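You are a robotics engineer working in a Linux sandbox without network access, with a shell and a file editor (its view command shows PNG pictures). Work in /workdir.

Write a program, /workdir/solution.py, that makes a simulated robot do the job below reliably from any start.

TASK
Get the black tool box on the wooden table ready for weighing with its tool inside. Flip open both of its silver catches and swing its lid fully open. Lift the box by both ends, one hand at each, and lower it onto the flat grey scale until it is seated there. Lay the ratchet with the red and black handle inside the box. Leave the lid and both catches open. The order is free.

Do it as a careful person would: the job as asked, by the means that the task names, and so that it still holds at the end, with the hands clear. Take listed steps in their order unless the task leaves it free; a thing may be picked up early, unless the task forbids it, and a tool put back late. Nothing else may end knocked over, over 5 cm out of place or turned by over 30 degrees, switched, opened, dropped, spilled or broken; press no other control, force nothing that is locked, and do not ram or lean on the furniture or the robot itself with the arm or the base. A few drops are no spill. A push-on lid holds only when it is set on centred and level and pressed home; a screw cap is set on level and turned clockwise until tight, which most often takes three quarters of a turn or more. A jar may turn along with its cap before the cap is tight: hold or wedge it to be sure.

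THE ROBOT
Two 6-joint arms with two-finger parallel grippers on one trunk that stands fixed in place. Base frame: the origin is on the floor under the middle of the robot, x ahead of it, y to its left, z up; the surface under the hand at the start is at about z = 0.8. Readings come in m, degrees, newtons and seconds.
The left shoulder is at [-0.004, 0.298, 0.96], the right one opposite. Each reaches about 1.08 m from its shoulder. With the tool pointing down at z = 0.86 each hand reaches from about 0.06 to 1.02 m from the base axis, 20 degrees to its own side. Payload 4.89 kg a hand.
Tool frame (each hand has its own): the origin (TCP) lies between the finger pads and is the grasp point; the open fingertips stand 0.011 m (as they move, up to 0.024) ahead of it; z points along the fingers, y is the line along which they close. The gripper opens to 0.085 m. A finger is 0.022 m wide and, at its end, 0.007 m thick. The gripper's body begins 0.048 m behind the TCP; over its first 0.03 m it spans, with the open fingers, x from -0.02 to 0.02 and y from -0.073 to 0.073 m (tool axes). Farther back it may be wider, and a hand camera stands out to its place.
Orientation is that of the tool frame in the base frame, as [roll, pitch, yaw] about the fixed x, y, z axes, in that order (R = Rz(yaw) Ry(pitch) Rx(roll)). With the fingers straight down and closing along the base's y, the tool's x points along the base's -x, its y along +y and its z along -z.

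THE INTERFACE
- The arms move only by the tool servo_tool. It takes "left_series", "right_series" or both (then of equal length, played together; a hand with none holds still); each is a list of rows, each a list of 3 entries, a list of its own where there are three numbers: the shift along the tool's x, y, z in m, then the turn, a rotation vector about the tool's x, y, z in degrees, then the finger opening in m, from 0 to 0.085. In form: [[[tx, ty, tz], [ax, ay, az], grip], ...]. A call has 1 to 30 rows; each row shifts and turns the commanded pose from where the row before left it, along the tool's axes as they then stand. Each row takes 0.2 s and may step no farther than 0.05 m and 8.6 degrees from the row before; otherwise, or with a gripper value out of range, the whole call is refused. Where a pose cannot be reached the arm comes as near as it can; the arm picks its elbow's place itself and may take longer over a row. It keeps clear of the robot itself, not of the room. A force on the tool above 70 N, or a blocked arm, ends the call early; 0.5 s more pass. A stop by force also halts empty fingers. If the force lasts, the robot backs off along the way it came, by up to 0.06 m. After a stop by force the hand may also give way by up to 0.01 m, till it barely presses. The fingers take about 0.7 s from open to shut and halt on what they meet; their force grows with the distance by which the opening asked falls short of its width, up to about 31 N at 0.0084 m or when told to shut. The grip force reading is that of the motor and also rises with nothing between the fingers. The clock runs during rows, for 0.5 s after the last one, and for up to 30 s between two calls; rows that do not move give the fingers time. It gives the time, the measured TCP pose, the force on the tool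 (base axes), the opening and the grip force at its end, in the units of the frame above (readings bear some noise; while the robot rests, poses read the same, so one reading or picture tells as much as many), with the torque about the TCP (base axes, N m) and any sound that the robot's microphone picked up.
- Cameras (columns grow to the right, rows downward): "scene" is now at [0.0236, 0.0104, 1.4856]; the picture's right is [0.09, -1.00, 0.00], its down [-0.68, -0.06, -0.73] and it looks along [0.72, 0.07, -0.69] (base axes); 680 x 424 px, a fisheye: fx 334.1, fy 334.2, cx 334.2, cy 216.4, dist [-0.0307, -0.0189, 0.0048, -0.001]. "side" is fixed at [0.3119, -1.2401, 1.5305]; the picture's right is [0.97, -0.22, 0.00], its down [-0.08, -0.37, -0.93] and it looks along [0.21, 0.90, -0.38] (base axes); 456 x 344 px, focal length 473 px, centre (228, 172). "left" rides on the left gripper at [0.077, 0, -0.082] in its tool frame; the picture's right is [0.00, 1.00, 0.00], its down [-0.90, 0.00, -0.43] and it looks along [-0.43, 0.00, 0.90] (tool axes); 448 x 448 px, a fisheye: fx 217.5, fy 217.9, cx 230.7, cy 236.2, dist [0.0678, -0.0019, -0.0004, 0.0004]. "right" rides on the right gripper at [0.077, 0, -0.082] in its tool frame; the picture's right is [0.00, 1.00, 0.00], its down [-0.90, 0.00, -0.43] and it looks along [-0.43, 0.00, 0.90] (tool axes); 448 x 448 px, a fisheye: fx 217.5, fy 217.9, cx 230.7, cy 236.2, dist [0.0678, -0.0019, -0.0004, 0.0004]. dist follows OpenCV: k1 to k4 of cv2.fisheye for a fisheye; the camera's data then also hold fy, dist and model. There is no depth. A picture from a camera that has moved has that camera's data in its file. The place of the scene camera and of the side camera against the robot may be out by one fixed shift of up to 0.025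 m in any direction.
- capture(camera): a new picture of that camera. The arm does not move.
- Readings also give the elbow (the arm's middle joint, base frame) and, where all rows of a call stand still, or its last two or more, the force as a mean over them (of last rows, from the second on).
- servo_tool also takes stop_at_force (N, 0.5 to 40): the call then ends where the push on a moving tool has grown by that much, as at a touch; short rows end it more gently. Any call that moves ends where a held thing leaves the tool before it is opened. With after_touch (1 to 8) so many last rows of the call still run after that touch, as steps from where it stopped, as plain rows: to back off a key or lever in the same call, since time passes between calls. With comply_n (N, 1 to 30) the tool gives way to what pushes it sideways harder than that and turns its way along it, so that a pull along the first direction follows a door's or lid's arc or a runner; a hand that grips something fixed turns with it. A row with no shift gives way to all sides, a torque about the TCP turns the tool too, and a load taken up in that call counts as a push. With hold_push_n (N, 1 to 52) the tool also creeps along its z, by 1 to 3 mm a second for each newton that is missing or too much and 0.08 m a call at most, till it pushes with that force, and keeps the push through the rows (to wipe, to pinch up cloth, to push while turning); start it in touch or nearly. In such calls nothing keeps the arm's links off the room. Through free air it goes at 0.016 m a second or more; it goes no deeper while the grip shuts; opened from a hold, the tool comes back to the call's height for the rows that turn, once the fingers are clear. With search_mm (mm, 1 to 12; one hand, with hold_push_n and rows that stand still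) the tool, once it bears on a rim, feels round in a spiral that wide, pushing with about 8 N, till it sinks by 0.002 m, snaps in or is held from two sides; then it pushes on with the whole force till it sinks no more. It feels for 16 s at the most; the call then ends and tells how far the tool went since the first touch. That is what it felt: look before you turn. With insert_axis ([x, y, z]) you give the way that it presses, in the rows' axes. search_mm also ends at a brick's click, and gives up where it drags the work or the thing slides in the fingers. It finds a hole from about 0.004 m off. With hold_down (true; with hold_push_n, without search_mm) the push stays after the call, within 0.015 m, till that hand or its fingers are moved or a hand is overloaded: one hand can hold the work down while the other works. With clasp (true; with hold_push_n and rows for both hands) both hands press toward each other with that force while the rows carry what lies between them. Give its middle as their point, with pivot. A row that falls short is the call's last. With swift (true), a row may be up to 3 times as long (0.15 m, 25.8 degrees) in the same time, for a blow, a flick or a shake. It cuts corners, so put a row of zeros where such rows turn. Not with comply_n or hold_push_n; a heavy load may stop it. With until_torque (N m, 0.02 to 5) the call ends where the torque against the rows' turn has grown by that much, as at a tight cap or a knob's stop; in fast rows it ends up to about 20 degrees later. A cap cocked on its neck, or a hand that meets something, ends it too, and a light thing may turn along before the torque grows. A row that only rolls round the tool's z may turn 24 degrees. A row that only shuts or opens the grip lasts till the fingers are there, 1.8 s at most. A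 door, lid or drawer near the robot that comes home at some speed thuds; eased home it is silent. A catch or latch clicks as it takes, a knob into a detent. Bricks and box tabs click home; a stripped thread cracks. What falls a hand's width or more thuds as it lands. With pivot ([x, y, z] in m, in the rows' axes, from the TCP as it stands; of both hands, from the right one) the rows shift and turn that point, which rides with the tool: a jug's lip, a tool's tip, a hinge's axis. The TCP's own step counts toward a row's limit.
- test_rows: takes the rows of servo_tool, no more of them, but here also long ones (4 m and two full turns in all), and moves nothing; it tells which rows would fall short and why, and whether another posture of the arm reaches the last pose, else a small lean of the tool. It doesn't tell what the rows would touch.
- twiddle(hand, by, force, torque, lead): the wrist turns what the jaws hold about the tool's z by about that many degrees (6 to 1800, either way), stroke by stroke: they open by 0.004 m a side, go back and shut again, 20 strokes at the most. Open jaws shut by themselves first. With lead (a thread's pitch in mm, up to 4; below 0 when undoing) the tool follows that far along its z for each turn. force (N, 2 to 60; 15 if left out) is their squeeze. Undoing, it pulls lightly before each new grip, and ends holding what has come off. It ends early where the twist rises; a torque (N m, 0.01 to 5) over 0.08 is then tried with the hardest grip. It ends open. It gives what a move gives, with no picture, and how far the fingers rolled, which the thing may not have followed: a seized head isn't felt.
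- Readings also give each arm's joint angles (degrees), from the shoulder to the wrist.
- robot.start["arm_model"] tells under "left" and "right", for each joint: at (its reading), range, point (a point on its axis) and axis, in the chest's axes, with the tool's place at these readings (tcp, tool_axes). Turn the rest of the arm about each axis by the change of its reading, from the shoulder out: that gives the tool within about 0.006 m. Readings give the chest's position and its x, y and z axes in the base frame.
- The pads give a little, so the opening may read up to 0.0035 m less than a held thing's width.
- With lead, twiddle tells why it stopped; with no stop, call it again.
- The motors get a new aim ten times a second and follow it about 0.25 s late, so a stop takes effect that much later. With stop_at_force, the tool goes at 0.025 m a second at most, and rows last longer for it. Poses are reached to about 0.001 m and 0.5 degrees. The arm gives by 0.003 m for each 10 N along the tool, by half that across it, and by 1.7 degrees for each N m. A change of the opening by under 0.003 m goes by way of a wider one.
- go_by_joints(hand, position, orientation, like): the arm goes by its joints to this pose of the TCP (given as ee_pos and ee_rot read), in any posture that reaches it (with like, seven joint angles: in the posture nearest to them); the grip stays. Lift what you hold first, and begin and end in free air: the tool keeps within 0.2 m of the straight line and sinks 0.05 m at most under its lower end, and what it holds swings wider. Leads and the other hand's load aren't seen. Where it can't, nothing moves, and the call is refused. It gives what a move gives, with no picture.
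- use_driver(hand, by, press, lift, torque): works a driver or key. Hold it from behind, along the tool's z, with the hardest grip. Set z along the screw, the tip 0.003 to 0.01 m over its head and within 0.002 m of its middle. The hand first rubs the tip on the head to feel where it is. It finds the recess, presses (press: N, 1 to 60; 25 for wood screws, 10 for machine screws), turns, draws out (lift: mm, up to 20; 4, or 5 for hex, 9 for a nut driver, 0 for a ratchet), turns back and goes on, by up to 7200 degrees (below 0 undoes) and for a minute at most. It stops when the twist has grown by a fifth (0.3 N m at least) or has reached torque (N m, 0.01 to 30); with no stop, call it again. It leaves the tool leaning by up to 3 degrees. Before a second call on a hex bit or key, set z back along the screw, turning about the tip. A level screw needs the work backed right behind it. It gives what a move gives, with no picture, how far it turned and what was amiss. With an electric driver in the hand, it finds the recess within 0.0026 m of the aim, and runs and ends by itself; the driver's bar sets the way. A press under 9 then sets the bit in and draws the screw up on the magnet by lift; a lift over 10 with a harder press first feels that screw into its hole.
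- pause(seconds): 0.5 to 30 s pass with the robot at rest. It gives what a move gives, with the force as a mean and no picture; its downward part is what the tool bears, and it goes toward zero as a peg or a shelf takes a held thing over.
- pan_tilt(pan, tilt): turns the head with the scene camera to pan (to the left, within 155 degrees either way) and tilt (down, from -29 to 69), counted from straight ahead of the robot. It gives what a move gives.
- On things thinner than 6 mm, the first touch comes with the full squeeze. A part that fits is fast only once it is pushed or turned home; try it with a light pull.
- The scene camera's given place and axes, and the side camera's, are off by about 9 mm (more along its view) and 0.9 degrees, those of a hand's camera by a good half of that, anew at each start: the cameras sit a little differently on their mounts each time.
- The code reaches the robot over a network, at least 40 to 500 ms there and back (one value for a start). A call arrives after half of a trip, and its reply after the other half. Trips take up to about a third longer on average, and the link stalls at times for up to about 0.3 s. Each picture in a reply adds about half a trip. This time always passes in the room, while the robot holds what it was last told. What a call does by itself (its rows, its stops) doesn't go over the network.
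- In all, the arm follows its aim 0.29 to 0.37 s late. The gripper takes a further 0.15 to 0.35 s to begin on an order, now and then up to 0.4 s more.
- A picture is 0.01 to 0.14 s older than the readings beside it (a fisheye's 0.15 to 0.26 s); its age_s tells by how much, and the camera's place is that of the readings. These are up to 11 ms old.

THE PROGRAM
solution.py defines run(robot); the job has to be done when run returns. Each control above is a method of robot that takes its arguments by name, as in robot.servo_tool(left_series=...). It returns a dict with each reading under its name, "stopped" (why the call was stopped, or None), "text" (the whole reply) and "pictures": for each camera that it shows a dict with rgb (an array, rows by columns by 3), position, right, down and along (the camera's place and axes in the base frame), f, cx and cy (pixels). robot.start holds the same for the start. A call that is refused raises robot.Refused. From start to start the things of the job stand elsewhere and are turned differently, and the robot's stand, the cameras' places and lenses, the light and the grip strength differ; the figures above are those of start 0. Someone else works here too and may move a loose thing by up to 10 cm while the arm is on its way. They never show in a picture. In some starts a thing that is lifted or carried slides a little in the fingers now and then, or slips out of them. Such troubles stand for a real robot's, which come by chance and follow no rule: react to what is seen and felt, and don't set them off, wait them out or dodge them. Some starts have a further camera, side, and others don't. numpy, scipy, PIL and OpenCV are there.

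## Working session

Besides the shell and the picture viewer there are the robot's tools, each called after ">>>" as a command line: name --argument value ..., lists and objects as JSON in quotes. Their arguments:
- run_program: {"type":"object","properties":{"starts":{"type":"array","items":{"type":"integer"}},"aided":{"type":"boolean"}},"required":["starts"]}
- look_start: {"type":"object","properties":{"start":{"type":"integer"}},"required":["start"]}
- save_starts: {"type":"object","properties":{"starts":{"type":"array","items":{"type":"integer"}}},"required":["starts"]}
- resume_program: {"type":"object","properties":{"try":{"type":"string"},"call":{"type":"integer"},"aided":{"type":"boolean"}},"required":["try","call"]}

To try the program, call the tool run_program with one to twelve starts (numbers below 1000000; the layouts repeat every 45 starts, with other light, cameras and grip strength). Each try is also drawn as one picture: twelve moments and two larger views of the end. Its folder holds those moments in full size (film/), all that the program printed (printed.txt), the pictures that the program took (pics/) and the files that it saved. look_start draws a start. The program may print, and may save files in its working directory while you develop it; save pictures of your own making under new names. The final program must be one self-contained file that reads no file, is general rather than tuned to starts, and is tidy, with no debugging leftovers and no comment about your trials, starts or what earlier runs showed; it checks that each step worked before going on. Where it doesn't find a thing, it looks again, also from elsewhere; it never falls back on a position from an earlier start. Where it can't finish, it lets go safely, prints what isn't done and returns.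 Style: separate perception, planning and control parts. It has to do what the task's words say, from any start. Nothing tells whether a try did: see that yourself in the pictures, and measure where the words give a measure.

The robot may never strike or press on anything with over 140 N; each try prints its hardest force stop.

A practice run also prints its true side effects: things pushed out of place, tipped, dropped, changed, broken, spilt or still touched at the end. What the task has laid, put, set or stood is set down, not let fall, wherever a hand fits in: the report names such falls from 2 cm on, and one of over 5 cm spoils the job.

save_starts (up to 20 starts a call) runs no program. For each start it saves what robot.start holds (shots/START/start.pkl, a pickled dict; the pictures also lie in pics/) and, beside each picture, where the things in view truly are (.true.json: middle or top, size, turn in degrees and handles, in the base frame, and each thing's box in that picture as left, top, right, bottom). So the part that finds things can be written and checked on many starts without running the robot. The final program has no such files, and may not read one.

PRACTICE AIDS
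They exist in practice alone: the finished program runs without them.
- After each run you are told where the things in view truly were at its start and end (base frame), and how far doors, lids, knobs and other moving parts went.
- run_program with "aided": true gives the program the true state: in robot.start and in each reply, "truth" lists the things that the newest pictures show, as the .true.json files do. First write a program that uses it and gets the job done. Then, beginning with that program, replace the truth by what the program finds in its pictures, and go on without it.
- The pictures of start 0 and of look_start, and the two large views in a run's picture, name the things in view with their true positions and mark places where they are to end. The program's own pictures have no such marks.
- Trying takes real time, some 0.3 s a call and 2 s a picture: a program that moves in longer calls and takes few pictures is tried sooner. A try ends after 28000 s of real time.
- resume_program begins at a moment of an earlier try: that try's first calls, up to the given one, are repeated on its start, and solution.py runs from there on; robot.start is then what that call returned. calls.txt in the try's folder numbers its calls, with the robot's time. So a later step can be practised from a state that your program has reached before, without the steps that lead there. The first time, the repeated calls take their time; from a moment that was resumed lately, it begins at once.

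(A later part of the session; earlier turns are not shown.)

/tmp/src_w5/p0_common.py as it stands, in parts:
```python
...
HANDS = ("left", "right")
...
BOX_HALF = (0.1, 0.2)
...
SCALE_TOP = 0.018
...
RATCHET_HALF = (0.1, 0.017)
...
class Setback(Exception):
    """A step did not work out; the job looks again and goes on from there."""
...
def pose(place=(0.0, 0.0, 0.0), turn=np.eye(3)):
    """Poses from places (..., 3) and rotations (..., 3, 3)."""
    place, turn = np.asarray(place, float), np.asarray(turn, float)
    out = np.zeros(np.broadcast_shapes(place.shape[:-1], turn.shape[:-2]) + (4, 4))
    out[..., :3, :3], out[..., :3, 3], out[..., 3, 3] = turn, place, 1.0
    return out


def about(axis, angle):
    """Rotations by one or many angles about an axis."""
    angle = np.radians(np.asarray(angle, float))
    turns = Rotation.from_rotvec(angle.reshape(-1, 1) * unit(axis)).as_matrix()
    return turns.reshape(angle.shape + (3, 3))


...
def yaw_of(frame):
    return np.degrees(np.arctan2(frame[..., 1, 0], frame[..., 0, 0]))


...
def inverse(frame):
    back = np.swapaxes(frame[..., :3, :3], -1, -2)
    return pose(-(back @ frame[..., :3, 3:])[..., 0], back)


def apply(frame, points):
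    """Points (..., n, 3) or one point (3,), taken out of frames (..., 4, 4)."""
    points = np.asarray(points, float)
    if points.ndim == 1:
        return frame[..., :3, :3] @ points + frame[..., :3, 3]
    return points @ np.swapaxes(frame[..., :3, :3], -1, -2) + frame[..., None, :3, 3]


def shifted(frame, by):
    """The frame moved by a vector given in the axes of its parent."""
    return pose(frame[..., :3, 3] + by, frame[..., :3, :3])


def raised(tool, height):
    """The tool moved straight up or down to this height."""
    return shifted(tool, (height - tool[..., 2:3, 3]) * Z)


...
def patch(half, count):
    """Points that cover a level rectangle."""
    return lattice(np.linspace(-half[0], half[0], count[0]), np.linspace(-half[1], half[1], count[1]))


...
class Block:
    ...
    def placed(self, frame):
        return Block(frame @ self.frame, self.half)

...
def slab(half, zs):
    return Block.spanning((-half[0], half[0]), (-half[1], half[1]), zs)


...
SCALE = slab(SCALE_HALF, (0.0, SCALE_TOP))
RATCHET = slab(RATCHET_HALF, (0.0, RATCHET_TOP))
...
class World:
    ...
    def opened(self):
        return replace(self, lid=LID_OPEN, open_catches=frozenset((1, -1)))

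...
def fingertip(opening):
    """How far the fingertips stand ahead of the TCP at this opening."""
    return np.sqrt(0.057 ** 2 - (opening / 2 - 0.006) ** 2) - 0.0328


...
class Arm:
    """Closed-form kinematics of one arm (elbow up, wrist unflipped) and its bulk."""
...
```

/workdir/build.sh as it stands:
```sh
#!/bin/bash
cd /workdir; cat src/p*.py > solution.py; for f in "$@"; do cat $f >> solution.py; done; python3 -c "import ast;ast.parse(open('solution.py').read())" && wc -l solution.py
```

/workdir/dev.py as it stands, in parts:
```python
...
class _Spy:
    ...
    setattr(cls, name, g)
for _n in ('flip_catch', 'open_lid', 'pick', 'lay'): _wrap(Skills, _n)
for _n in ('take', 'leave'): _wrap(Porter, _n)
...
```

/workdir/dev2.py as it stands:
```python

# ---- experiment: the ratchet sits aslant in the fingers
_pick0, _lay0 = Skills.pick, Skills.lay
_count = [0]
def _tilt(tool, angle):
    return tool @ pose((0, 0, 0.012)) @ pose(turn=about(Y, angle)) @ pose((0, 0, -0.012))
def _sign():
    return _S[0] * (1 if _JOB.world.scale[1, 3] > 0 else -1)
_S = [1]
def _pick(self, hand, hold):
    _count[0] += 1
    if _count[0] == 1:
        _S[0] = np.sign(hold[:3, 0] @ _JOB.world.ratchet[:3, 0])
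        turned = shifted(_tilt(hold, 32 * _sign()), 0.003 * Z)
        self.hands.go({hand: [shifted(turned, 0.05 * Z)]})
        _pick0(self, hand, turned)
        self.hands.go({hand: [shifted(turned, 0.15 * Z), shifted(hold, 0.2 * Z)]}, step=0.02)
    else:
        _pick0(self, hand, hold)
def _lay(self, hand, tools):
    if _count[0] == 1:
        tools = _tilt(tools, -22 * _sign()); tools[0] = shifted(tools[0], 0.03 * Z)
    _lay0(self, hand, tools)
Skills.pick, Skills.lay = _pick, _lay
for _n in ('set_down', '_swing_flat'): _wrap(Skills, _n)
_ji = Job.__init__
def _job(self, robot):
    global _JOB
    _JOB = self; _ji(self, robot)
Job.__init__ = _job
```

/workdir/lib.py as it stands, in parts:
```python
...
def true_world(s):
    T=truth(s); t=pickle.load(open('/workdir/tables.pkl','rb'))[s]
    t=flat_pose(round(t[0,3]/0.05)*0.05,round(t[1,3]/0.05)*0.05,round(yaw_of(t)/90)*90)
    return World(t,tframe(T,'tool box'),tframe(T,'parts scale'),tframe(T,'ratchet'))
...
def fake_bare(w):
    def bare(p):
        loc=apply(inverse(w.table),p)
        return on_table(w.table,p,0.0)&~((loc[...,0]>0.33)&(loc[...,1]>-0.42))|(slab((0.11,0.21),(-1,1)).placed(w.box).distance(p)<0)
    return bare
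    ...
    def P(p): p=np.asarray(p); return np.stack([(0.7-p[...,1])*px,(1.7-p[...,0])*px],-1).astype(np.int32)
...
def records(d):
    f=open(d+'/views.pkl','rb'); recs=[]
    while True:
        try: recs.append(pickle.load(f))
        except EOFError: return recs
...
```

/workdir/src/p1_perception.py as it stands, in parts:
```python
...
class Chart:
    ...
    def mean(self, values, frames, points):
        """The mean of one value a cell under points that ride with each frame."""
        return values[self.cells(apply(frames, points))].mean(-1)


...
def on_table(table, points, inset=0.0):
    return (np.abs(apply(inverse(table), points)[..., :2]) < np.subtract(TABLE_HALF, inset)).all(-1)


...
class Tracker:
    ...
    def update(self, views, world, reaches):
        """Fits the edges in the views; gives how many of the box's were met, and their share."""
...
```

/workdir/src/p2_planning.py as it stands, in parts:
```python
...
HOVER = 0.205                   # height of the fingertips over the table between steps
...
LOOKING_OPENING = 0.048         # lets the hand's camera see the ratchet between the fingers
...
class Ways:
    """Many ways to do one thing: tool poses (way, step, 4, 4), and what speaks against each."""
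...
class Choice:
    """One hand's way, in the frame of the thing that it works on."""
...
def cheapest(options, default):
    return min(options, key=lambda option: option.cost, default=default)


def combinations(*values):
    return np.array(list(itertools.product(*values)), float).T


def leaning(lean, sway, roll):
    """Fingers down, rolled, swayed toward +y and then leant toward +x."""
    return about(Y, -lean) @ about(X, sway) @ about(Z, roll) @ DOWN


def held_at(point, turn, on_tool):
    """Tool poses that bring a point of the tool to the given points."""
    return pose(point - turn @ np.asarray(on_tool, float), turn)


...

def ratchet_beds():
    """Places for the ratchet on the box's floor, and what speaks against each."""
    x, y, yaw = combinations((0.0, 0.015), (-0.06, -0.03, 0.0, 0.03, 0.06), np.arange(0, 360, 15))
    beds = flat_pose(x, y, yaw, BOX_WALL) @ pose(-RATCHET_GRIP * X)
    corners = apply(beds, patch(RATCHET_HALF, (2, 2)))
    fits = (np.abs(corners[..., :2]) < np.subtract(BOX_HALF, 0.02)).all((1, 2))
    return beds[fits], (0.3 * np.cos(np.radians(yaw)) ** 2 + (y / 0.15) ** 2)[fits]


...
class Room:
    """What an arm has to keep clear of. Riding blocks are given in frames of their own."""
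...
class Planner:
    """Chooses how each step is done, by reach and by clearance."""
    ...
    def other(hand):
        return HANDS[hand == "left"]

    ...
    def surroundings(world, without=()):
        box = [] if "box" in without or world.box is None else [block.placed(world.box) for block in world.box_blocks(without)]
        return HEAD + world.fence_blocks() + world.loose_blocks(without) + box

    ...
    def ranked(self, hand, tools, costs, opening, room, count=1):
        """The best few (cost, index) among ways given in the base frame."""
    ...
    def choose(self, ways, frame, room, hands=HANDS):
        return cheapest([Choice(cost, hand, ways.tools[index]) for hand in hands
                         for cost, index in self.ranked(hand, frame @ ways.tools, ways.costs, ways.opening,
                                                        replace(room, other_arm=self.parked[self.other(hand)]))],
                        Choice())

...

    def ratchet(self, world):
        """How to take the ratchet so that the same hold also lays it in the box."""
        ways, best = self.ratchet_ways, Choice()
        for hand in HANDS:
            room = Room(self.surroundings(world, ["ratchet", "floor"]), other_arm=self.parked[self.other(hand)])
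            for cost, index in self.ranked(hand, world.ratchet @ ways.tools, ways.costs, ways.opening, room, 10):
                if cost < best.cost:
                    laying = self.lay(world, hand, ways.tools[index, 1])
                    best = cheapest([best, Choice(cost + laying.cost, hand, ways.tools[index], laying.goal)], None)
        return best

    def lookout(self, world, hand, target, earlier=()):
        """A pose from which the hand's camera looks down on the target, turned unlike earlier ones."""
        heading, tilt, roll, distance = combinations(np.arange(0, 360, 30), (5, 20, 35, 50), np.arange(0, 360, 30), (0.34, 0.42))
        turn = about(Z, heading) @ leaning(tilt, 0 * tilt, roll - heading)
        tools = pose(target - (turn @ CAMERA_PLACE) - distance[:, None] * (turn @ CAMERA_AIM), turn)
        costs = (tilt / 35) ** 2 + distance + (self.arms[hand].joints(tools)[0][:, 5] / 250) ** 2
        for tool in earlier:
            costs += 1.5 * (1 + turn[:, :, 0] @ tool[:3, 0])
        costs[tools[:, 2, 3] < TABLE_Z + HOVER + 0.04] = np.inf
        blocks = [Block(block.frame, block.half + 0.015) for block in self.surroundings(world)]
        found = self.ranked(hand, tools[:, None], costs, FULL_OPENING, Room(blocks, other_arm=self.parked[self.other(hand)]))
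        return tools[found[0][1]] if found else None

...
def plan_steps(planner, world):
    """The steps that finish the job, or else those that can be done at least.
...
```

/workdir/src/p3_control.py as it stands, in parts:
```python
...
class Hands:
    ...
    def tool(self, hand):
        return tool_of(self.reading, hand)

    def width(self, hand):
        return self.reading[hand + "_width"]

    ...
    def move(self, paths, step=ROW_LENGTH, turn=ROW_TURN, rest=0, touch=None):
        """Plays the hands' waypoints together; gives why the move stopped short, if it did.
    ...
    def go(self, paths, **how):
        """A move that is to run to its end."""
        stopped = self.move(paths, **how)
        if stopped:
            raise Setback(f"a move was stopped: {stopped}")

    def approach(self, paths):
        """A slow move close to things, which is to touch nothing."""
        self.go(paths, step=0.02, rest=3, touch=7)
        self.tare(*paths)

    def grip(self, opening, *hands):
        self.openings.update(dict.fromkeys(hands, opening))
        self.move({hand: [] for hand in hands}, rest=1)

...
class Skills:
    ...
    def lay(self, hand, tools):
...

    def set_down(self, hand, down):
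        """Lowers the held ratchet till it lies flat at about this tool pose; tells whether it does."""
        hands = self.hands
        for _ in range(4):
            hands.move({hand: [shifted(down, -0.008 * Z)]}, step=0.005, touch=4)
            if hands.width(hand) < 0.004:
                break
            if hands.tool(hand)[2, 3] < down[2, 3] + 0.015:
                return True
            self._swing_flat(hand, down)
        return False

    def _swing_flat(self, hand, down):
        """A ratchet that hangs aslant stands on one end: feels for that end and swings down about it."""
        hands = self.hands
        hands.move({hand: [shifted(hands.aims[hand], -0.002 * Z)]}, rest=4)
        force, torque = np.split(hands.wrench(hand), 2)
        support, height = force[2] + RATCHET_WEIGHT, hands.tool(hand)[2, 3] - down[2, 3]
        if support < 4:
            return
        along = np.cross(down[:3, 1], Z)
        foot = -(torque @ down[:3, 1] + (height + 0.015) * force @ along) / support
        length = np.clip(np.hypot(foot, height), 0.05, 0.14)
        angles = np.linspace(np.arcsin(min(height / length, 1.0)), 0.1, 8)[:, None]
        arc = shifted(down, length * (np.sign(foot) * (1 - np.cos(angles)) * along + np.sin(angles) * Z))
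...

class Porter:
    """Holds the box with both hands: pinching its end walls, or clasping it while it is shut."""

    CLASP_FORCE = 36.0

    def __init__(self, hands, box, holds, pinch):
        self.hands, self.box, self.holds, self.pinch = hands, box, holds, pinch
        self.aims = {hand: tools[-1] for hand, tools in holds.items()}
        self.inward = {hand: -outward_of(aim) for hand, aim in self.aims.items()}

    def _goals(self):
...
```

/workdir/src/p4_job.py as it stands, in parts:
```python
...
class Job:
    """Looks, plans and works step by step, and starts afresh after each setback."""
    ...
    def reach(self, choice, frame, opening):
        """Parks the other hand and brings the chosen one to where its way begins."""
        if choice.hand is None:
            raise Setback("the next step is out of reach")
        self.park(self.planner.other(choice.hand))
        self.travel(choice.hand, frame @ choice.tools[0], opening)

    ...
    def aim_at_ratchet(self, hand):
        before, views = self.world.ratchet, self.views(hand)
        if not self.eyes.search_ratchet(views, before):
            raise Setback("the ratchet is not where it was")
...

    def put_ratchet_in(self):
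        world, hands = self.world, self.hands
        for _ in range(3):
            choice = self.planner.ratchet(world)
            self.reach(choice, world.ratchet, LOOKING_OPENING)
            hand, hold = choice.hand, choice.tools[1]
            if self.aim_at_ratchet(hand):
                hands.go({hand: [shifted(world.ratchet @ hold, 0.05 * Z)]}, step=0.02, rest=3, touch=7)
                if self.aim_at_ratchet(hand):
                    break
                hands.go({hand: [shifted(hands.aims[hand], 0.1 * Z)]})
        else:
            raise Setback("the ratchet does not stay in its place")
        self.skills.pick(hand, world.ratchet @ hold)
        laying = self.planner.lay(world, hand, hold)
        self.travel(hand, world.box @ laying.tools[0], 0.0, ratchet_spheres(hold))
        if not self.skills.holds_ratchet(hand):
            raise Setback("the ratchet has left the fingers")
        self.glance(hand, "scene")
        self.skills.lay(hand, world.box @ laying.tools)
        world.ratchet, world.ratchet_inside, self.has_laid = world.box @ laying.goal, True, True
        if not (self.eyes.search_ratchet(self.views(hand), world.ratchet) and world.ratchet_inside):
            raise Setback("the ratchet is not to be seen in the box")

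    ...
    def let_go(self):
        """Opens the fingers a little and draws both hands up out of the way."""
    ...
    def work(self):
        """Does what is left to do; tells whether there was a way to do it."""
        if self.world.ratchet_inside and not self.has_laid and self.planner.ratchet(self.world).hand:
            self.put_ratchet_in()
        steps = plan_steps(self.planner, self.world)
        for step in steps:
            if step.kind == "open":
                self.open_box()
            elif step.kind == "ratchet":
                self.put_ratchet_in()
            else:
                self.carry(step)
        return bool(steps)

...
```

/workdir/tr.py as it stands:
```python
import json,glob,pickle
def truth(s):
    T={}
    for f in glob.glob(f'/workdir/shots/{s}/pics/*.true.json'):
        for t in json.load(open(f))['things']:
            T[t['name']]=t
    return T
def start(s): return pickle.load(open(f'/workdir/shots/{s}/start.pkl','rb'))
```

View /workdir/runs/020_start12/film.png

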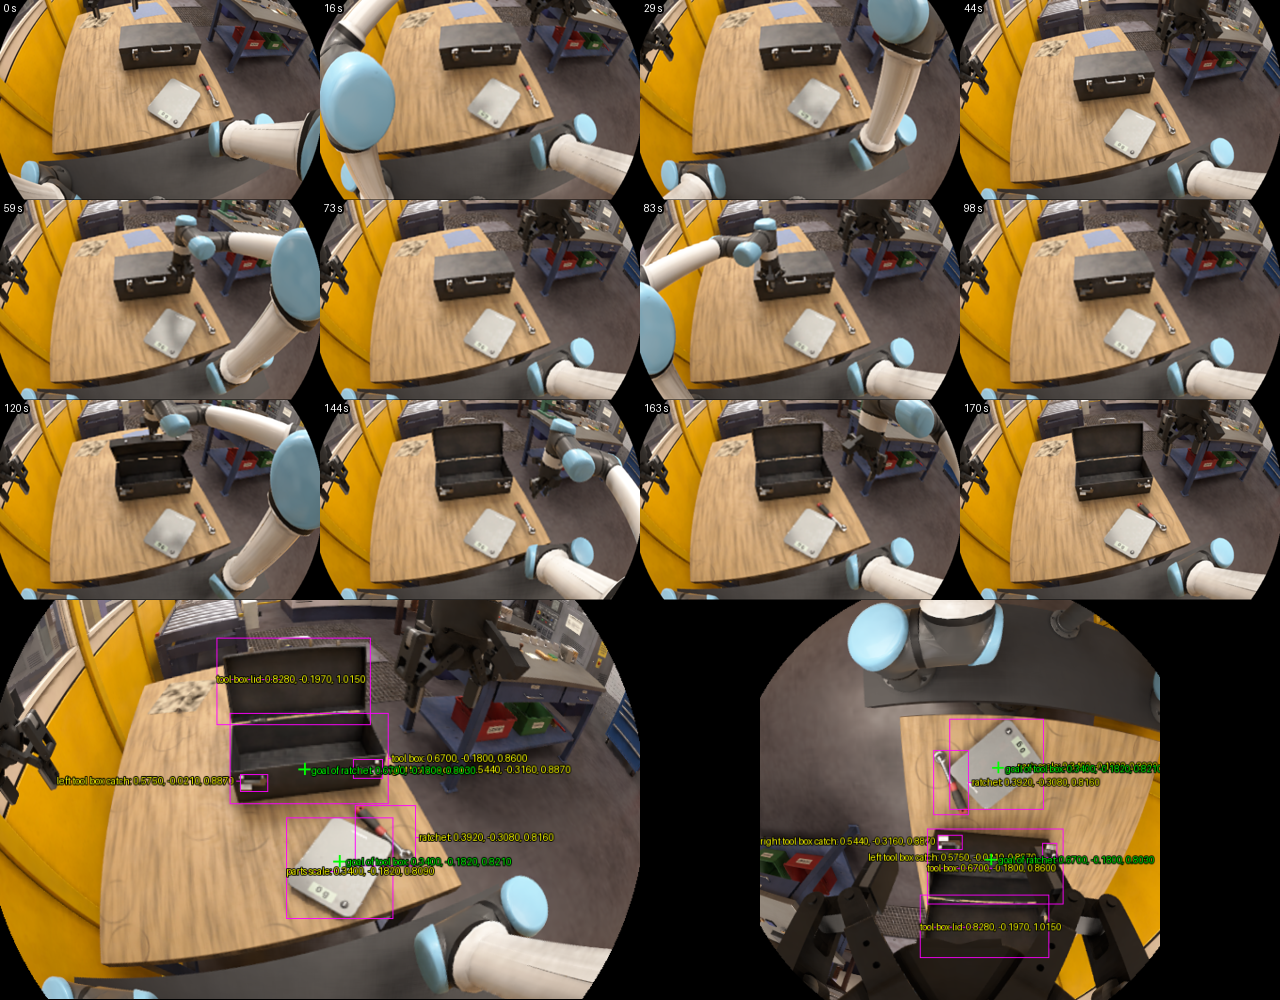

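```bash
cd /workdir && python3 - <<'E'
p='src/p3_control.py'; s=open(p).read()
old=s[s.index('    def set_down(self, hand, down):'):s.index('\n\nclass Porter:')]
new='''    def set_down(self, hand, down):
        """Lowers the held ratchet till it lies flat at about this tool pose; tells whether it does.

        One that hangs aslant touches early, and turns flat in the fingers under a firmer push.
        """
        hands = self.hands
        for touch in (4, 14):
            hands.move({hand: [shifted(down, -0.008 * Z)]}, step=0.005, touch=touch)
            if hands.tool(hand)[2, 3] < down[2, 3] + 0.015:
                return hands.width(hand) > 0.004
        return False

    def drag(self, hand, tools):
        """Slides the ratchet over the table by its handle."""
        hands = self.hands
        _, hold, goal, above = tools
        hands.approach({hand: [hold]})
        hands.grip(0.0, hand)
        if not 0.012 < hands.width(hand) < 0.04:
            raise Setback("the ratchet's handle is not between the fingers")
        hands.go({hand: [goal]}, step=0.005, touch=10)
        hands.grip(LOOKING_OPENING, hand)
        hands.go({hand: [above]}, step=0.02, rest=3)
'''
s=s.replace(old,new); open(p,'w').write(s)

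p='src/p2_planning.py'; s=open(p).read()
old='''def ratchet_beds():'''
new='''def drag_ways(shift):
    """The fingers close on the ratchet's handle, their tips higher than the scale, and slide it by this much."""
    x, lean, sway, roll = combinations((-0.03, -0.055, -0.08), (0, 20, -20, 40, -40), (0, 20, -20), (0, 180))
    height = SCALE_TOP + 0.003 + 0.009 * np.abs(np.sin(np.radians(lean)))
    hold = held_at(x[:, None] * X + height[:, None] * Z, leaning(lean, sway, roll), (0.0, 0.0, fingertip(0.03)))
    goal = shifted(hold, shift)
    tools = np.stack([raised(hold, HOVER + 0.022), hold, goal, raised(goal, HOVER + 0.022)], 1)
    return Ways(tools, (lean / 25) ** 2 + (sway / 20) ** 2 - 4 * x, LOOKING_OPENING)


def drag_goals(world):
    """Poses on bare wood that the ratchet can slide to without meeting the scale or the box, nearest first."""
    distance, heading = combinations((0.04, 0.07, 0.1), np.arange(0, 360, 30))
    shifts = distance[:, None] * about(Z, heading)[:, :, 0]
    outline = apply(world.ratchet, patch((RATCHET_HALF[0], 0.008), (11, 2)) + 0.009 * Z)
    passed = outline + np.linspace(0, 1, 6)[:, None, None, None] * shifts[:, None]
    free = on_table(world.table, passed[-1], 0.02).all(-1)
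    free &= (world.bare(passed[-1]) | (RATCHET.placed(world.ratchet).distance(passed[-1]) < 0.02)).mean(-1) > 0.8
    for block in (SCALE.placed(world.scale), slab(BOX_HALF, (-1.0, 1.0)).placed(world.box)):
        gaps = block.distance(passed).min(-1)
        free &= gaps[1:].min(0) > np.minimum(gaps[0], 0.015) - 0.001
    return shifted(world.ratchet, shifts[free])


def ratchet_beds():'''
assert old in s; s=s.replace(old,new)
old=s[s.index('    def ratchet(self, world):'):s.index('    def lookout(')]
new='''    def picks(self, world, hand):
        """The ways (cost, tools) in which this hand can take the ratchet up."""
        ways = self.ratchet_ways
        room = Room(self.surroundings(world, ["ratchet", "floor"]), other_arm=self.parked[self.other(hand)])
        return [(cost, ways.tools[index])
                for cost, index in self.ranked(hand, world.ratchet @ ways.tools, ways.costs, ways.opening, room, 10)]

    def ratchet(self, world):
        """How to take the ratchet so that the same hold also lays it in the box."""
        best = Choice()
        for hand in HANDS:
            for cost, tools in self.picks(world, hand):
                if cost < best.cost:
                    laying = self.lay(world, hand, tools[1])
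                    best = cheapest([best, Choice(cost + laying.cost, hand, tools, laying.goal)], None)
        return best

    def drag(self, world):
        """How to slide the ratchet into the open, if it lies where no hand can take it up."""
        def picking_cost(ratchet):
            return min((cost for hand in HANDS for cost, _ in self.picks(replace(world, ratchet=ratchet), hand)),
                       default=np.inf)

        best = Choice()
        if world.ratchet_inside or np.isfinite(picking_cost(world.ratchet)):
            return best
        room = Room(self.surroundings(world, ["ratchet"]))
        for goal in drag_goals(world):
            shift = apply(inverse(world.ratchet), goal[:3, 3])
            cost = picking_cost(goal) + 5 * np.linalg.norm(shift)
            if cost < best.cost:
                choice = self.choose(drag_ways(shift), world.ratchet, room)
                best = cheapest([best, replace(choice, cost=cost + choice.cost)], None)
        return best

'''
s=s.replace(old,new); open(p,'w').write(s)

p='src/p4_job.py'; s=open(p).read()
old='''    def put_ratchet_in(self):'''
new='''    def drag_ratchet(self, choice):
        self.reach(choice, self.world.ratchet, LOOKING_OPENING)
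        if not self.aim_at_ratchet(choice.hand):
            raise Setback("the ratchet has been moved")
        self.skills.drag(choice.hand, self.world.ratchet @ choice.tools)

    def put_ratchet_in(self):'''
assert old in s; s=s.replace(old,new)
old='''        """Does what is left to do; tells whether there was a way to do it."""
'''
new='''        """Does what is left to do, or clears the way for it; tells whether there was a way."""
        dragging = self.planner.drag(self.world)
        if dragging.hand:
            self.drag_ratchet(dragging)
            return True
'''
assert old in s; s=s.replace(old,new); open(p,'w').write(s)
E
cat > t16.py <<'E'
# Monte Carlo: the ratchet is moved just before it is picked
from lib import *
r=start(0); P=Planner({h:Arm(h,r) for h in HANDS}); rng=np.random.default_rng(int(sys.argv[1])); tot=np.zeros(5,int)
for s in map(int,sys.argv[2:]):
    if s in (18,36): continue
    w=true_world(s); w.bare=fake_bare(w); nominal=P.drag(w).hand
    for st in plan_steps(P,w):
        if st.kind=='ratchet': break
        w=w.opened() if st.kind=='open' else replace(w,box=w.scale@st.goal if st.onto_scale else st.goal,on_scale=st.onto_scale)
    w.bare=fake_bare(w); c=np.zeros(5,int); bad=[]
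    while c[0]<25:
        d=rng.uniform(0.04,0.1); a=rng.uniform(0,360)
        f=shifted(w.ratchet,d*about(Z,a)[:,0])@pose(turn=about(Z,rng.uniform(-25,25)))
        pts=apply(f,patch((0.1,0.012),(21,2))+0.009*Z)
        if not on_table(w.table,pts).all() or min(SCALE.placed(w.scale).distance(pts).min(),slab(BOX_HALF,(-1,1)).placed(w.box).distance(pts).min())<0: continue
        v=replace(w,ratchet=f); c[0]+=1
        if P.ratchet(v).hand: continue
        c[1]+=1
        if P.drag(v).hand: c[2]+=1; continue
        steps=plan_steps(P,v) if len(bad)<2 else None
        ok=steps is not None and any(t.kind=='ratchet' for t in steps); c[3 if ok else 4]+=1
        bad.append('(%.2f %.2f %.0f ds%.3f db%.3f %s)'%(*f[:2,3],yaw_of(f),SCALE.placed(w.scale).distance(pts).min(),slab(BOX_HALF,(-1,1)).placed(w.box).distance(pts).min(),'?' if steps is None else ok))
    tot+=c; print(s,'nominal drag' if nominal else '','on' if w.on_scale else '',c,*bad[:4],flush=True)
print('tries, blocked, dragged, replanned, left',tot)
E
(python3 t16.py 1 $(seq 0 2 44) > /tmp/o16a.txt 2>&1 & python3 t16.py 2 $(seq 1 2 44) > /tmp/o16b.txt 2>&1; wait); cat /tmp/o16a.txt /tmp/o16b.txt | grep -v '\[25  0  0  0  0\]' | cut -c1-230
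```

```text
2  on [25  1  1  0  0]
10   [25  4  3  1  0] (0.41 -0.16 123 ds0.037 db0.012 True)
30  on [25  2  2  0  0]
44  on [25  1  0  1  0] (0.52 -0.20 6 ds0.054 db0.006 True)
tries, blocked, dragged, replanned, left [525   8   6   2   0]
7   [25  2  1  1  0] (0.60 0.16 111 ds0.053 db0.011 True)
11   [25  1  1  0  0]
15   [25  6  5  1  0] (0.50 -0.01 60 ds0.215 db0.018 True)
35   [25  2  2  0  0]
tries, blocked, dragged, replanned, left [550  11   9   2   0]
```

```bash
cd /workdir && cat > mkresume.py <<'E'
# writes dev3.py: restores what the job knew at a call of an earlier try
from lib import *
d,n,s=sys.argv[1],int(sys.argv[2]),int(sys.argv[3])
rec=[r for r in records(d) if r['n']<=n][-1]; r0=start(s%45 if s>59 else s)
blob=dict(world=rec['world'],state=rec['state'],cov=rec['cov'],woods=rec['woods'],model=r0['arm_model'])
open('dev3.py','w').write('''
# ---- experiment: resume
_B = _pickle.loads(%r)
def run(robot):
    robot.start.setdefault("arm_model", _B["model"]); robot.start.setdefault("pictures", {})
    spy = _Spy(robot); job = Job(spy)
    vars(job.world).update(_B["world"]); job.eyes.tracker.state, job.eyes.tracker.covariance = _B["state"], _B["cov"]
    job.eyes.woods.update(_B["woods"]); job.knows_front = True; job.first_pictures = None
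    job.let_go(); job.run(); print('calls', spy.n, 'clock', spy.clock)
'''%pickle.dumps(blob))
E
sed -i "s/for _n in ('flip_catch', 'open_lid', 'pick', 'lay')/for _n in ('flip_catch', 'open_lid', 'pick', 'lay', 'drag')/" dev.py
python3 mkresume.py runs/020_start12 49 12 && ./build.sh dev.py dev3.py && sed -n 46,52p runs/020_start12/calls.txt | cut -c1-120
```

```text
2320 solution.py
46 144.1 s capture
47 152.2 s servo_tool
48 152.6 s capture
49 154.7 s servo_tool
50 158.1 s servo_tool
51 162.6 s servo_tool
52 167.0 s servo_tool
```

>>> resume_program --try "runs/020_start12" --call 49 --aided true

```text
start 12: the program ran to its end; ended at 567 s after 122 calls; force stops 0; side effects: none; picture: runs/021_start12/film.png
truly, at the start (base frame, m): left tool box catch middle [0.573, -0.041, 0.918], turned to 0.0 degrees (shut 0.0, open 80.0); right tool box catch middle [0.545, -0.297, 0.918], turned to 0.0 degrees (shut 0.0, open 80.0); tool box lid middle [0.665, -0.181, 0.952], turned to -0.0 degrees (shut 0.0, open 105.0); tool box middle [0.669, -0.181, 0.86], turned -6.0 degrees; parts scale middle [0.34, -0.182, 0.809], turned -138.0 degrees; ratchet middle [0.368, -0.37, 0.816], turned -177.0 degrees
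truly, at the end (base frame, m): left tool box catch middle [0.575, -0.021, 0.887], turned to 80.0 degrees (shut 0.0, open 80.0); right tool box catch middle [0.544, -0.316, 0.887], turned to 80.0 degrees (shut 0.0, open 80.0); tool box lid middle [0.828, -0.197, 1.015], turned to 105.0 degrees (shut 0.0, open 105.0); tool box middle [0.67, -0.18, 0.86], turned -6.0 degrees; parts scale middle [0.34, -0.182, 0.809], turned -138.0 degrees; ratchet middle [0.393, -0.309, 0.816], turned -157.0 degrees; inside of the tool box top [0.67, -0.18, 0.803], turned -6.0 degrees; parts scale tare button middle [0.241, -0.155, 0.819], slid to -0.0 (shut 0.0, open 0.002)
truly, parts that move: left tool box catch turns from 0 (shut) to 80 (open) degrees: 0 at the start, 0 to 80 on the way, 80 at the end; right tool box catch turns from 0 (shut) to 80 (open) degrees: 0 at the start, 0 to 80 on the way, 80 at the end; tool box lid turns from 0 (shut) to 105 (open) degrees: -0 at the start, -0 to 105 on the way, 105 at the end; parts scale tare button slides from 0 (shut) to 2 (open) mm: -0 at the start, -0 to -0 on the way, -0 at the end
Setback: the ratchet's handle is not between the fingers.
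Setback: the ratchet's handle is not between the fingers.
Setback: the ratchet's handle is not between the fingers.
Setback: the ratchet's handle is not between the fingers.
Setback: the ratchet's handle is not between the fingers.
Setback: the ratchet's handle is not between the fingers.
Setback: the ratchet's handle is not between the fingers.
Setback: the ratchet's handle is not between the fingers.
Setback: the ratchet's handle is not between the fingers.
Setback: the ratchet's handle is not between the fingers.
Setback: a move was stopped: stopped in row 11 (right hand): the force on the tool changed by as much as was asked; the commanded pose now lies on the row's line, as far along as the tool got.
Setback: the ratchet's handle is not between the fingers.
Not done: the ratchet in the box, the box on the scale.
calls 122 clock 566.9
```

```bash
cd /workdir && grep -v Tracker.update runs/021_start12/trace.txt | cut -c1-170 | head -48; ls runs/021_start12/pics | grep png | head -12; python3 - <<'E'
from lib import *
T=truth(12); print(T['ratchet'])
E
```

```text
Job.let_go
  #1 t158 n5 r [ 0.332 -0.373  1.026] F[0.2 0.1 0.2] M[ 0.    0.   -0.01] w0.0482 
Job.survey
  #2 t163 n18 r [ 0.332 -0.315  1.166] F[-0.2 -1.  -1. ] M[ 0.02 -0.02 -0.02] w0.0851 
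  #3 t167 n17 r [ 0.301 -0.272  1.262] F[-0.1  0.1 -0.2] M[-0.02  0.01 -0.02] w0.0851 
  #5 pic scene
  #6 pic left
  #7 pic right
Eyes.search_box -> True lid 105 (0.6731 -0.1783 -5.9) err(3.1 1.7 0.1) sp1.4
Eyes.search_scale -> True (0.3408 -0.1821 -138.1) err(0.8 -0.1 -0.1)
Eyes.search_ratchet -> True in=False (0.3898 -0.3076 -159.0) err(-2.2 0.4 0.0)
  #8 t178 n12 r [ 0.415 -0.297  1.026] F[ 0.2 -0.1 -0.2] M[-0.01 -0.02 -0.03] w0.0478 
  #9 pic right
Eyes.search_ratchet -> True in=False (0.3917 -0.3083 -157.5) err(-0.3 -0.3 1.5)
Skills.drag right
  #10 t188 n13 r [ 0.419 -0.297  0.845] F[ 0.1 -0.1 -0.2] M[-0.02 -0.03  0.  ] w0.0478 
  #11 t190 n1 r [ 0.419 -0.297  0.846] F[-0.4 -0.2  2.2] M[ 0.02  0.   -0.04] w0.0000 
SETBACK the ratchet's handle is not between the fingers
Job.let_go
  #12 t191 n12 r [ 0.419 -0.297  0.85 ] F[-0.1  0.2  0.6] M[ 0.   -0.01  0.  ] w0.0000 ['stopped in row 1 (right hand): the held thing left the tool; the commanded pose i
Job.survey
  #13 t196 n17 r [ 0.298 -0.269  1.259] F[-0.3 -0.2  0. ] M[-0.03 -0.01 -0.02] w0.0853 
  #15 pic scene
  #16 pic left
  #17 pic right
Eyes.search_box -> True lid 105 (0.6731 -0.1781 -5.9) err(3.1 1.9 0.1) sp1.4
Eyes.search_scale -> True (0.3420 -0.1821 -138.1) err(2.0 -0.1 -0.1)
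Eyes.search_ratchet -> True in=False (0.3903 -0.3077 -159.0) err(-1.7 0.3 -1.0)
  #18 t209 n25 r [ 0.419 -0.298  1.027] F[ 0.1  0.2 -0.1] M[ 0.   -0.03  0.02] w0.0483 
  #19 pic right
Eyes.search_ratchet -> True in=False (0.3924 -0.3083 -157.9) err(0.4 -0.3 0.1)
Skills.drag right
  #20 t219 n13 r [ 0.42  -0.298  0.845] F[ 0.3 -0.2 -0.1] M[ 0.01 -0.01 -0.04] w0.0483 
  #21 t221 n1 r [ 0.42  -0.298  0.846] F[-0.6  0.5  1.8] M[ 0.05 -0.09  0.  ] w0.0000 
SETBACK the ratchet's handle is not between the fingers
Job.let_go
  #22 t222 n12 r [ 0.42  -0.298  0.85 ] F[0.2 0.3 0.2] M[-0.01  0.01 -0.01] w0.0000 ['stopped in row 1 (right hand): the held thing left the tool; the commanded pose is n
Job.survey
  #23 t228 n25 r [ 0.303 -0.27   1.259] F[-0.6 -0.  -0.2] M[ 0.02 -0.02  0.01] w0.0850 
  #25 pic scene
  #26 pic left
  #27 pic right
Eyes.search_box -> True lid 105 (0.6731 -0.1780 -5.8) err(3.1 2.0 0.2) sp1.4
Eyes.search_scale -> True (0.3408 -0.1821 -138.1) err(0.8 -0.1 -0.1)
Eyes.search_ratchet -> True in=False (0.3904 -0.3076 -159.0) err(-1.6 0.4 -1.0)
  #28 t239 n12 r [ 0.416 -0.297  1.028] F[ 0.4 -0.1 -0.3] M[0.03 0.04 0.01] w0.0478 
  #29 pic right
Eyes.search_ratchet -> True in=False (0.3923 -0.3083 -157.1) err(0.3 -0.3 0.9)
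075_scene.png
076_left.png
077_right.png
080_right.png
087_scene.png
088_left.png
089_right.png
092_right.png
099_scene.png
100_left.png
101_right.png
103_right.png
{'name': 'ratchet', 'centre': [0.368, -0.37, 0.816], 'size': [0.199, 0.034, 0.032], 'yaw': -177.0, 'tilt': 0, 'foot_top_z': [0.8, 0.832], 'handles': [[0.421, -0.367, 0.812]], 'box': [74, 128, 112, 208]}
```

```bash
cd /workdir && python3 - <<'E'
import cv2,glob,numpy as np
a=cv2.imread('runs/021_start12/pics/080_right.png')
fs=sorted(glob.glob('runs/020_start6/pics/*_left.png')); print(fs)
b=cv2.imread([f for f in fs if '04' in f.split('/')[-1][:2]][-1]); c=cv2.imread([f for f in fs if f.split('/')[-1][:2]=='05'][-1])
cv2.imwrite('pics/a.png',np.hstack([cv2.resize(i[60:448,110:350],None,fx=2,fy=2,interpolation=cv2.INTER_CUBIC) for i in (a,b,c)]))
E
```

```text
['runs/020_start6/pics/000_left.png', 'runs/020_start6/pics/004_left.png', 'runs/020_start6/pics/007_left.png', 'runs/020_start6/pics/023_left.png', 'runs/020_start6/pics/027_left.png', 'runs/020_start6/pics/036_left.png', 'runs/020_start6/pics/045_left.png', 'runs/020_start6/pics/057_left.png', 'runs/020_start6/pics/060_left.png', 'runs/020_start6/pics/063_left.png', 'runs/020_start6/pics/074_left.png', 'runs/020_start6/pics/095_left.png', 'runs/020_start6/pics/098_left.png', 'runs/020_start6/pics/101_left.png', 'runs/020_start6/pics/103_left.png', 'runs/020_start6/pics/112_left.png', 'runs/020_start6/pics/120_left.png', 'runs/020_start6/pics/124_left.png', 'runs/020_start6/pics/151_left.png', 'runs/020_start6/pics/157_left.png']
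```

View /workdir/pics/a.png

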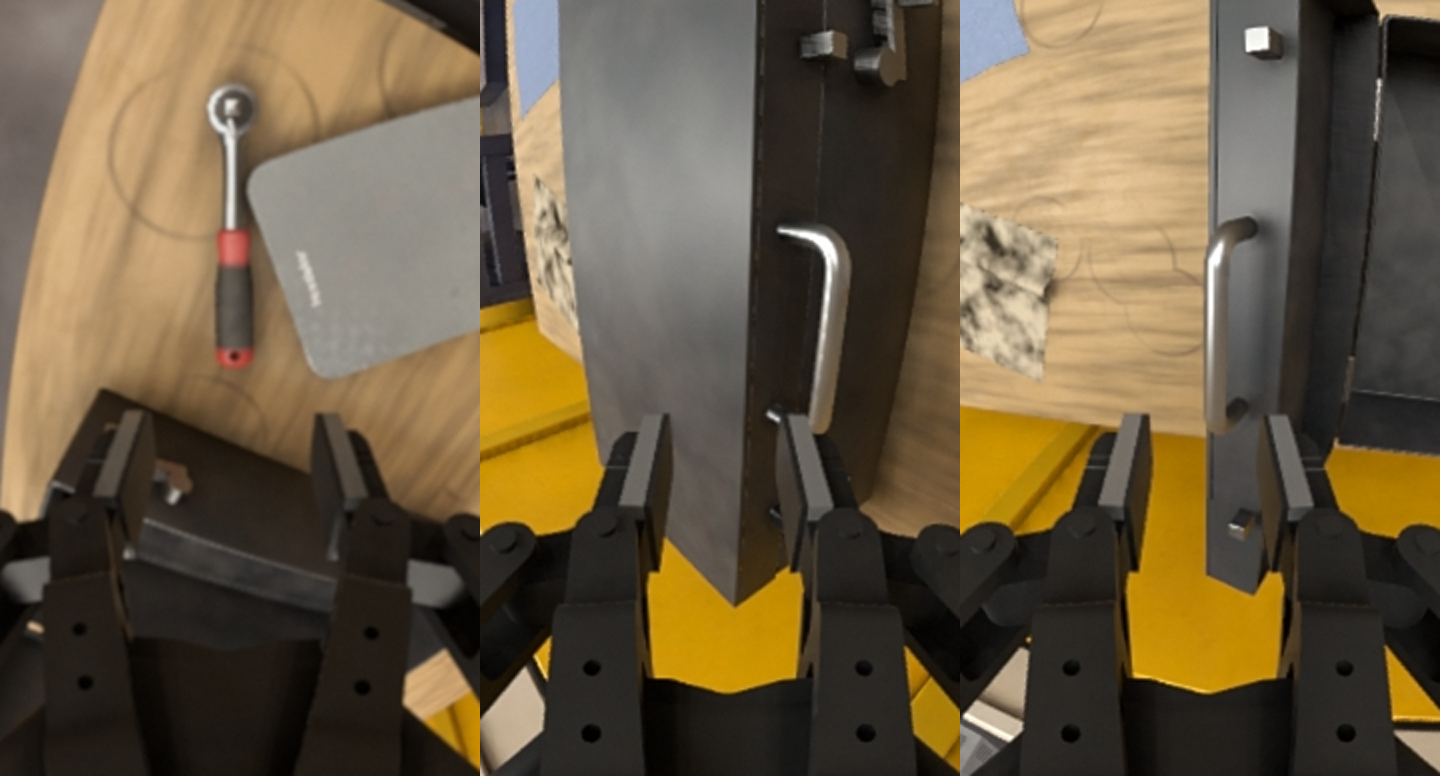

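```bash
cd /workdir && python3 - <<'E'
p='src/p2_planning.py'; s=open(p).read()
old=s[s.index('def drag_ways(shift):'):s.index('def drag_goals(')]
new='''def drag_ways(shift):
    """The fingers close on the ratchet's handle or head, or higher than the scale on its stud, and slide it."""
    grips = np.array([(-0.025, 0.005), (-0.055, 0.005), (-0.083, 0.005), (0.083, 0.005), (0.083, SCALE_TOP + 0.003)])
    index, lean, sway, roll = combinations(range(len(grips)), (0, 20, -20, 40, -40), (0, 20, -20), (0, 180))
    x, height = grips[index.astype(int)].T
    tips = height + 0.009 * np.abs(np.sin(np.radians(lean))) + 0.025 * np.abs(np.sin(np.radians(sway)))
    hold = held_at(x[:, None] * X + tips[:, None] * Z, leaning(lean, sway, roll), (0.0, 0.0, fingertip(0.025)))
    goal = shifted(hold, shift)
    tools = np.stack([raised(hold, HOVER + 0.022), hold, goal, raised(goal, HOVER + 0.022)], 1)
    return Ways(tools, (lean / 25) ** 2 + 100 * (tips - 0.005), LOOKING_OPENING)


'''
s=s.replace(old,new); open(p,'w').write(s)
p='src/p3_control.py'; s=open(p).read()
s=s.replace('''        """Slides the ratchet over the table by its handle."""\n''','')
s=s.replace('''        if not 0.012 < hands.width(hand) < 0.04:
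            raise Setback("the ratchet's handle is not between the fingers")''','''        if not 0.004 < hands.width(hand) < 0.042:
            raise Setback("the ratchet is not between the fingers")''')
open(p,'w').write(s)
E
./build.sh dev.py dev3.py
```

```text
2321 solution.py
```

>>> resume_program --try "runs/020_start12" --call 49 --aided true

```text
start 12: the program ran to its end; ended at 359 s after 81 calls; force stops 0; side effects: none; picture: runs/022_start12/film.png
truly, at the start (base frame, m): left tool box catch middle [0.573, -0.041, 0.918], turned to 0.0 degrees (shut 0.0, open 80.0); right tool box catch middle [0.545, -0.297, 0.918], turned to 0.0 degrees (shut 0.0, open 80.0); tool box lid middle [0.665, -0.181, 0.952], turned to -0.0 degrees (shut 0.0, open 105.0); tool box middle [0.669, -0.181, 0.86], turned -6.0 degrees; parts scale middle [0.34, -0.182, 0.809], turned -138.0 degrees; ratchet middle [0.368, -0.37, 0.816], turned -177.0 degrees
truly, at the end (base frame, m): left tool box catch middle [0.269, -0.017, 0.905], turned to 80.0 degrees (shut 0.0, open 80.0); right tool box catch middle [0.213, -0.308, 0.905], turned to 80.0 degrees (shut 0.0, open 80.0); tool box lid middle [0.506, -0.214, 1.033], turned to 105.0 degrees (shut 0.0, open 105.0); tool box middle [0.35, -0.184, 0.878], turned -11.0 degrees; parts scale middle [0.34, -0.182, 0.809], turned -138.0 degrees; ratchet middle [0.347, -0.214, 0.838], turned 80.0 degrees; inside of the tool box top [0.35, -0.184, 0.821], turned -11.0 degrees
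truly, parts that move: left tool box catch turns from 0 (shut) to 80 (open) degrees: 0 at the start, 0 to 80 on the way, 80 at the end; right tool box catch turns from 0 (shut) to 80 (open) degrees: 0 at the start, 0 to 80 on the way, 80 at the end; tool box lid turns from 0 (shut) to 105 (open) degrees: -0 at the start, -0 to 105 on the way, 105 at the end; parts scale tare button slides from 0 (shut) to 2 (open) mm: -0 at the start, -0 to -0 on the way, -0 at the end
plan: ratchet carryS(-0.01,0.01,128) 0s
The open box stands on the scale with the ratchet in it.
calls 81 clock 357.1
```

```bash
cd /workdir && grep -v Tracker.update runs/022_start12/trace.txt | cut -c1-150 | sed -n '/Skills.drag/,/Job.survey/p'; sed -i "s/('set_down', '_swing_flat')/('set_down',)/" dev2.py; cat > dev4.py <<'E'

_dw = drag_ways
def drag_ways(shift):
    w = _dw(shift); k = w.costs > 1.55; k &= np.abs(w.tools[:, 1, 2, 2]) > 0.99
    return Ways(w.tools[k], w.costs[k], w.opening)
E
./build.sh dev.py dev2.py dev3.py dev4.py
```

```text
Skills.drag right
  #10 t188 n13 r [ 0.443 -0.287  0.829] F[ 0.3 -0.5  0.5] M[0.02 0.03 0.02] w0.0479 
  #11 t190 n1 r [ 0.443 -0.287  0.829] F[ 0.3 -0.3  0.2] M[-0.01 -0.01  0.  ] w0.0288 
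  #12 t193 n8 r [ 0.445 -0.326  0.829] F[-0.8  2.9  3.5] M[ 0.09  0.   -0.05] w0.0288 
  #13 t195 n1 r [ 0.445 -0.326  0.829] F[ 0.2  0.4 -0.1] M[ 0.   -0.02  0.  ] w0.0484 
  #14 t198 n13 r [ 0.445 -0.326  1.027] F[-0.5  0.3  0.4] M[-0.01 -0.01 -0.02] w0.0484 
Job.survey
2356 solution.py
```

>>> resume_program --try "runs/020_start12" --call 49 --aided true

```text
start 12: the program ran to its end; ended at 428 s after 106 calls; force stops 0; side effects: none; picture: runs/023_start12/film.png
truly, at the start (base frame, m): left tool box catch middle [0.573, -0.041, 0.918], turned to 0.0 degrees (shut 0.0, open 80.0); right tool box catch middle [0.545, -0.297, 0.918], turned to 0.0 degrees (shut 0.0, open 80.0); tool box lid middle [0.665, -0.181, 0.952], turned to -0.0 degrees (shut 0.0, open 105.0); tool box middle [0.669, -0.181, 0.86], turned -6.0 degrees; parts scale middle [0.34, -0.182, 0.809], turned -138.0 degrees; ratchet middle [0.368, -0.37, 0.816], turned -177.0 degrees
truly, at the end (base frame, m): left tool box catch middle [0.267, -0.018, 0.905], turned to 80.0 degrees (shut 0.0, open 80.0); right tool box catch middle [0.213, -0.309, 0.905], turned to 80.0 degrees (shut 0.0, open 80.0); tool box lid middle [0.506, -0.212, 1.033], turned to 105.0 degrees (shut 0.0, open 105.0); tool box middle [0.349, -0.184, 0.878], turned -10.0 degrees; parts scale middle [0.34, -0.182, 0.809], turned -138.0 degrees; ratchet middle [0.345, -0.21, 0.838], turned 80.0 degrees; inside of the tool box top [0.349, -0.184, 0.821], turned -10.0 degrees
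truly, parts that move: left tool box catch turns from 0 (shut) to 80 (open) degrees: 0 at the start, 0 to 80 on the way, 80 at the end; right tool box catch turns from 0 (shut) to 80 (open) degrees: 0 at the start, 0 to 80 on the way, 80 at the end; tool box lid turns from 0 (shut) to 105 (open) degrees: -0 at the start, -0 to 105 on the way, 105 at the end; parts scale tare button slides from 0 (shut) to 2 (open) mm: -0 at the start, -0 to -0 on the way, -0 at the end
Setback: a move was stopped: stopped in row 5 (right hand): the force on the tool changed by as much as was asked; the commanded pose now lies on the row's line, as far along as the tool got.
plan: ratchet carryS(-0.01,0.01,128) 0s
Setback: the ratchet was not taken up.
plan: ratchet carryS(-0.01,0.01,128) 0s
The open box stands on the scale with the ratchet in it.
calls 106 clock 426.6
```

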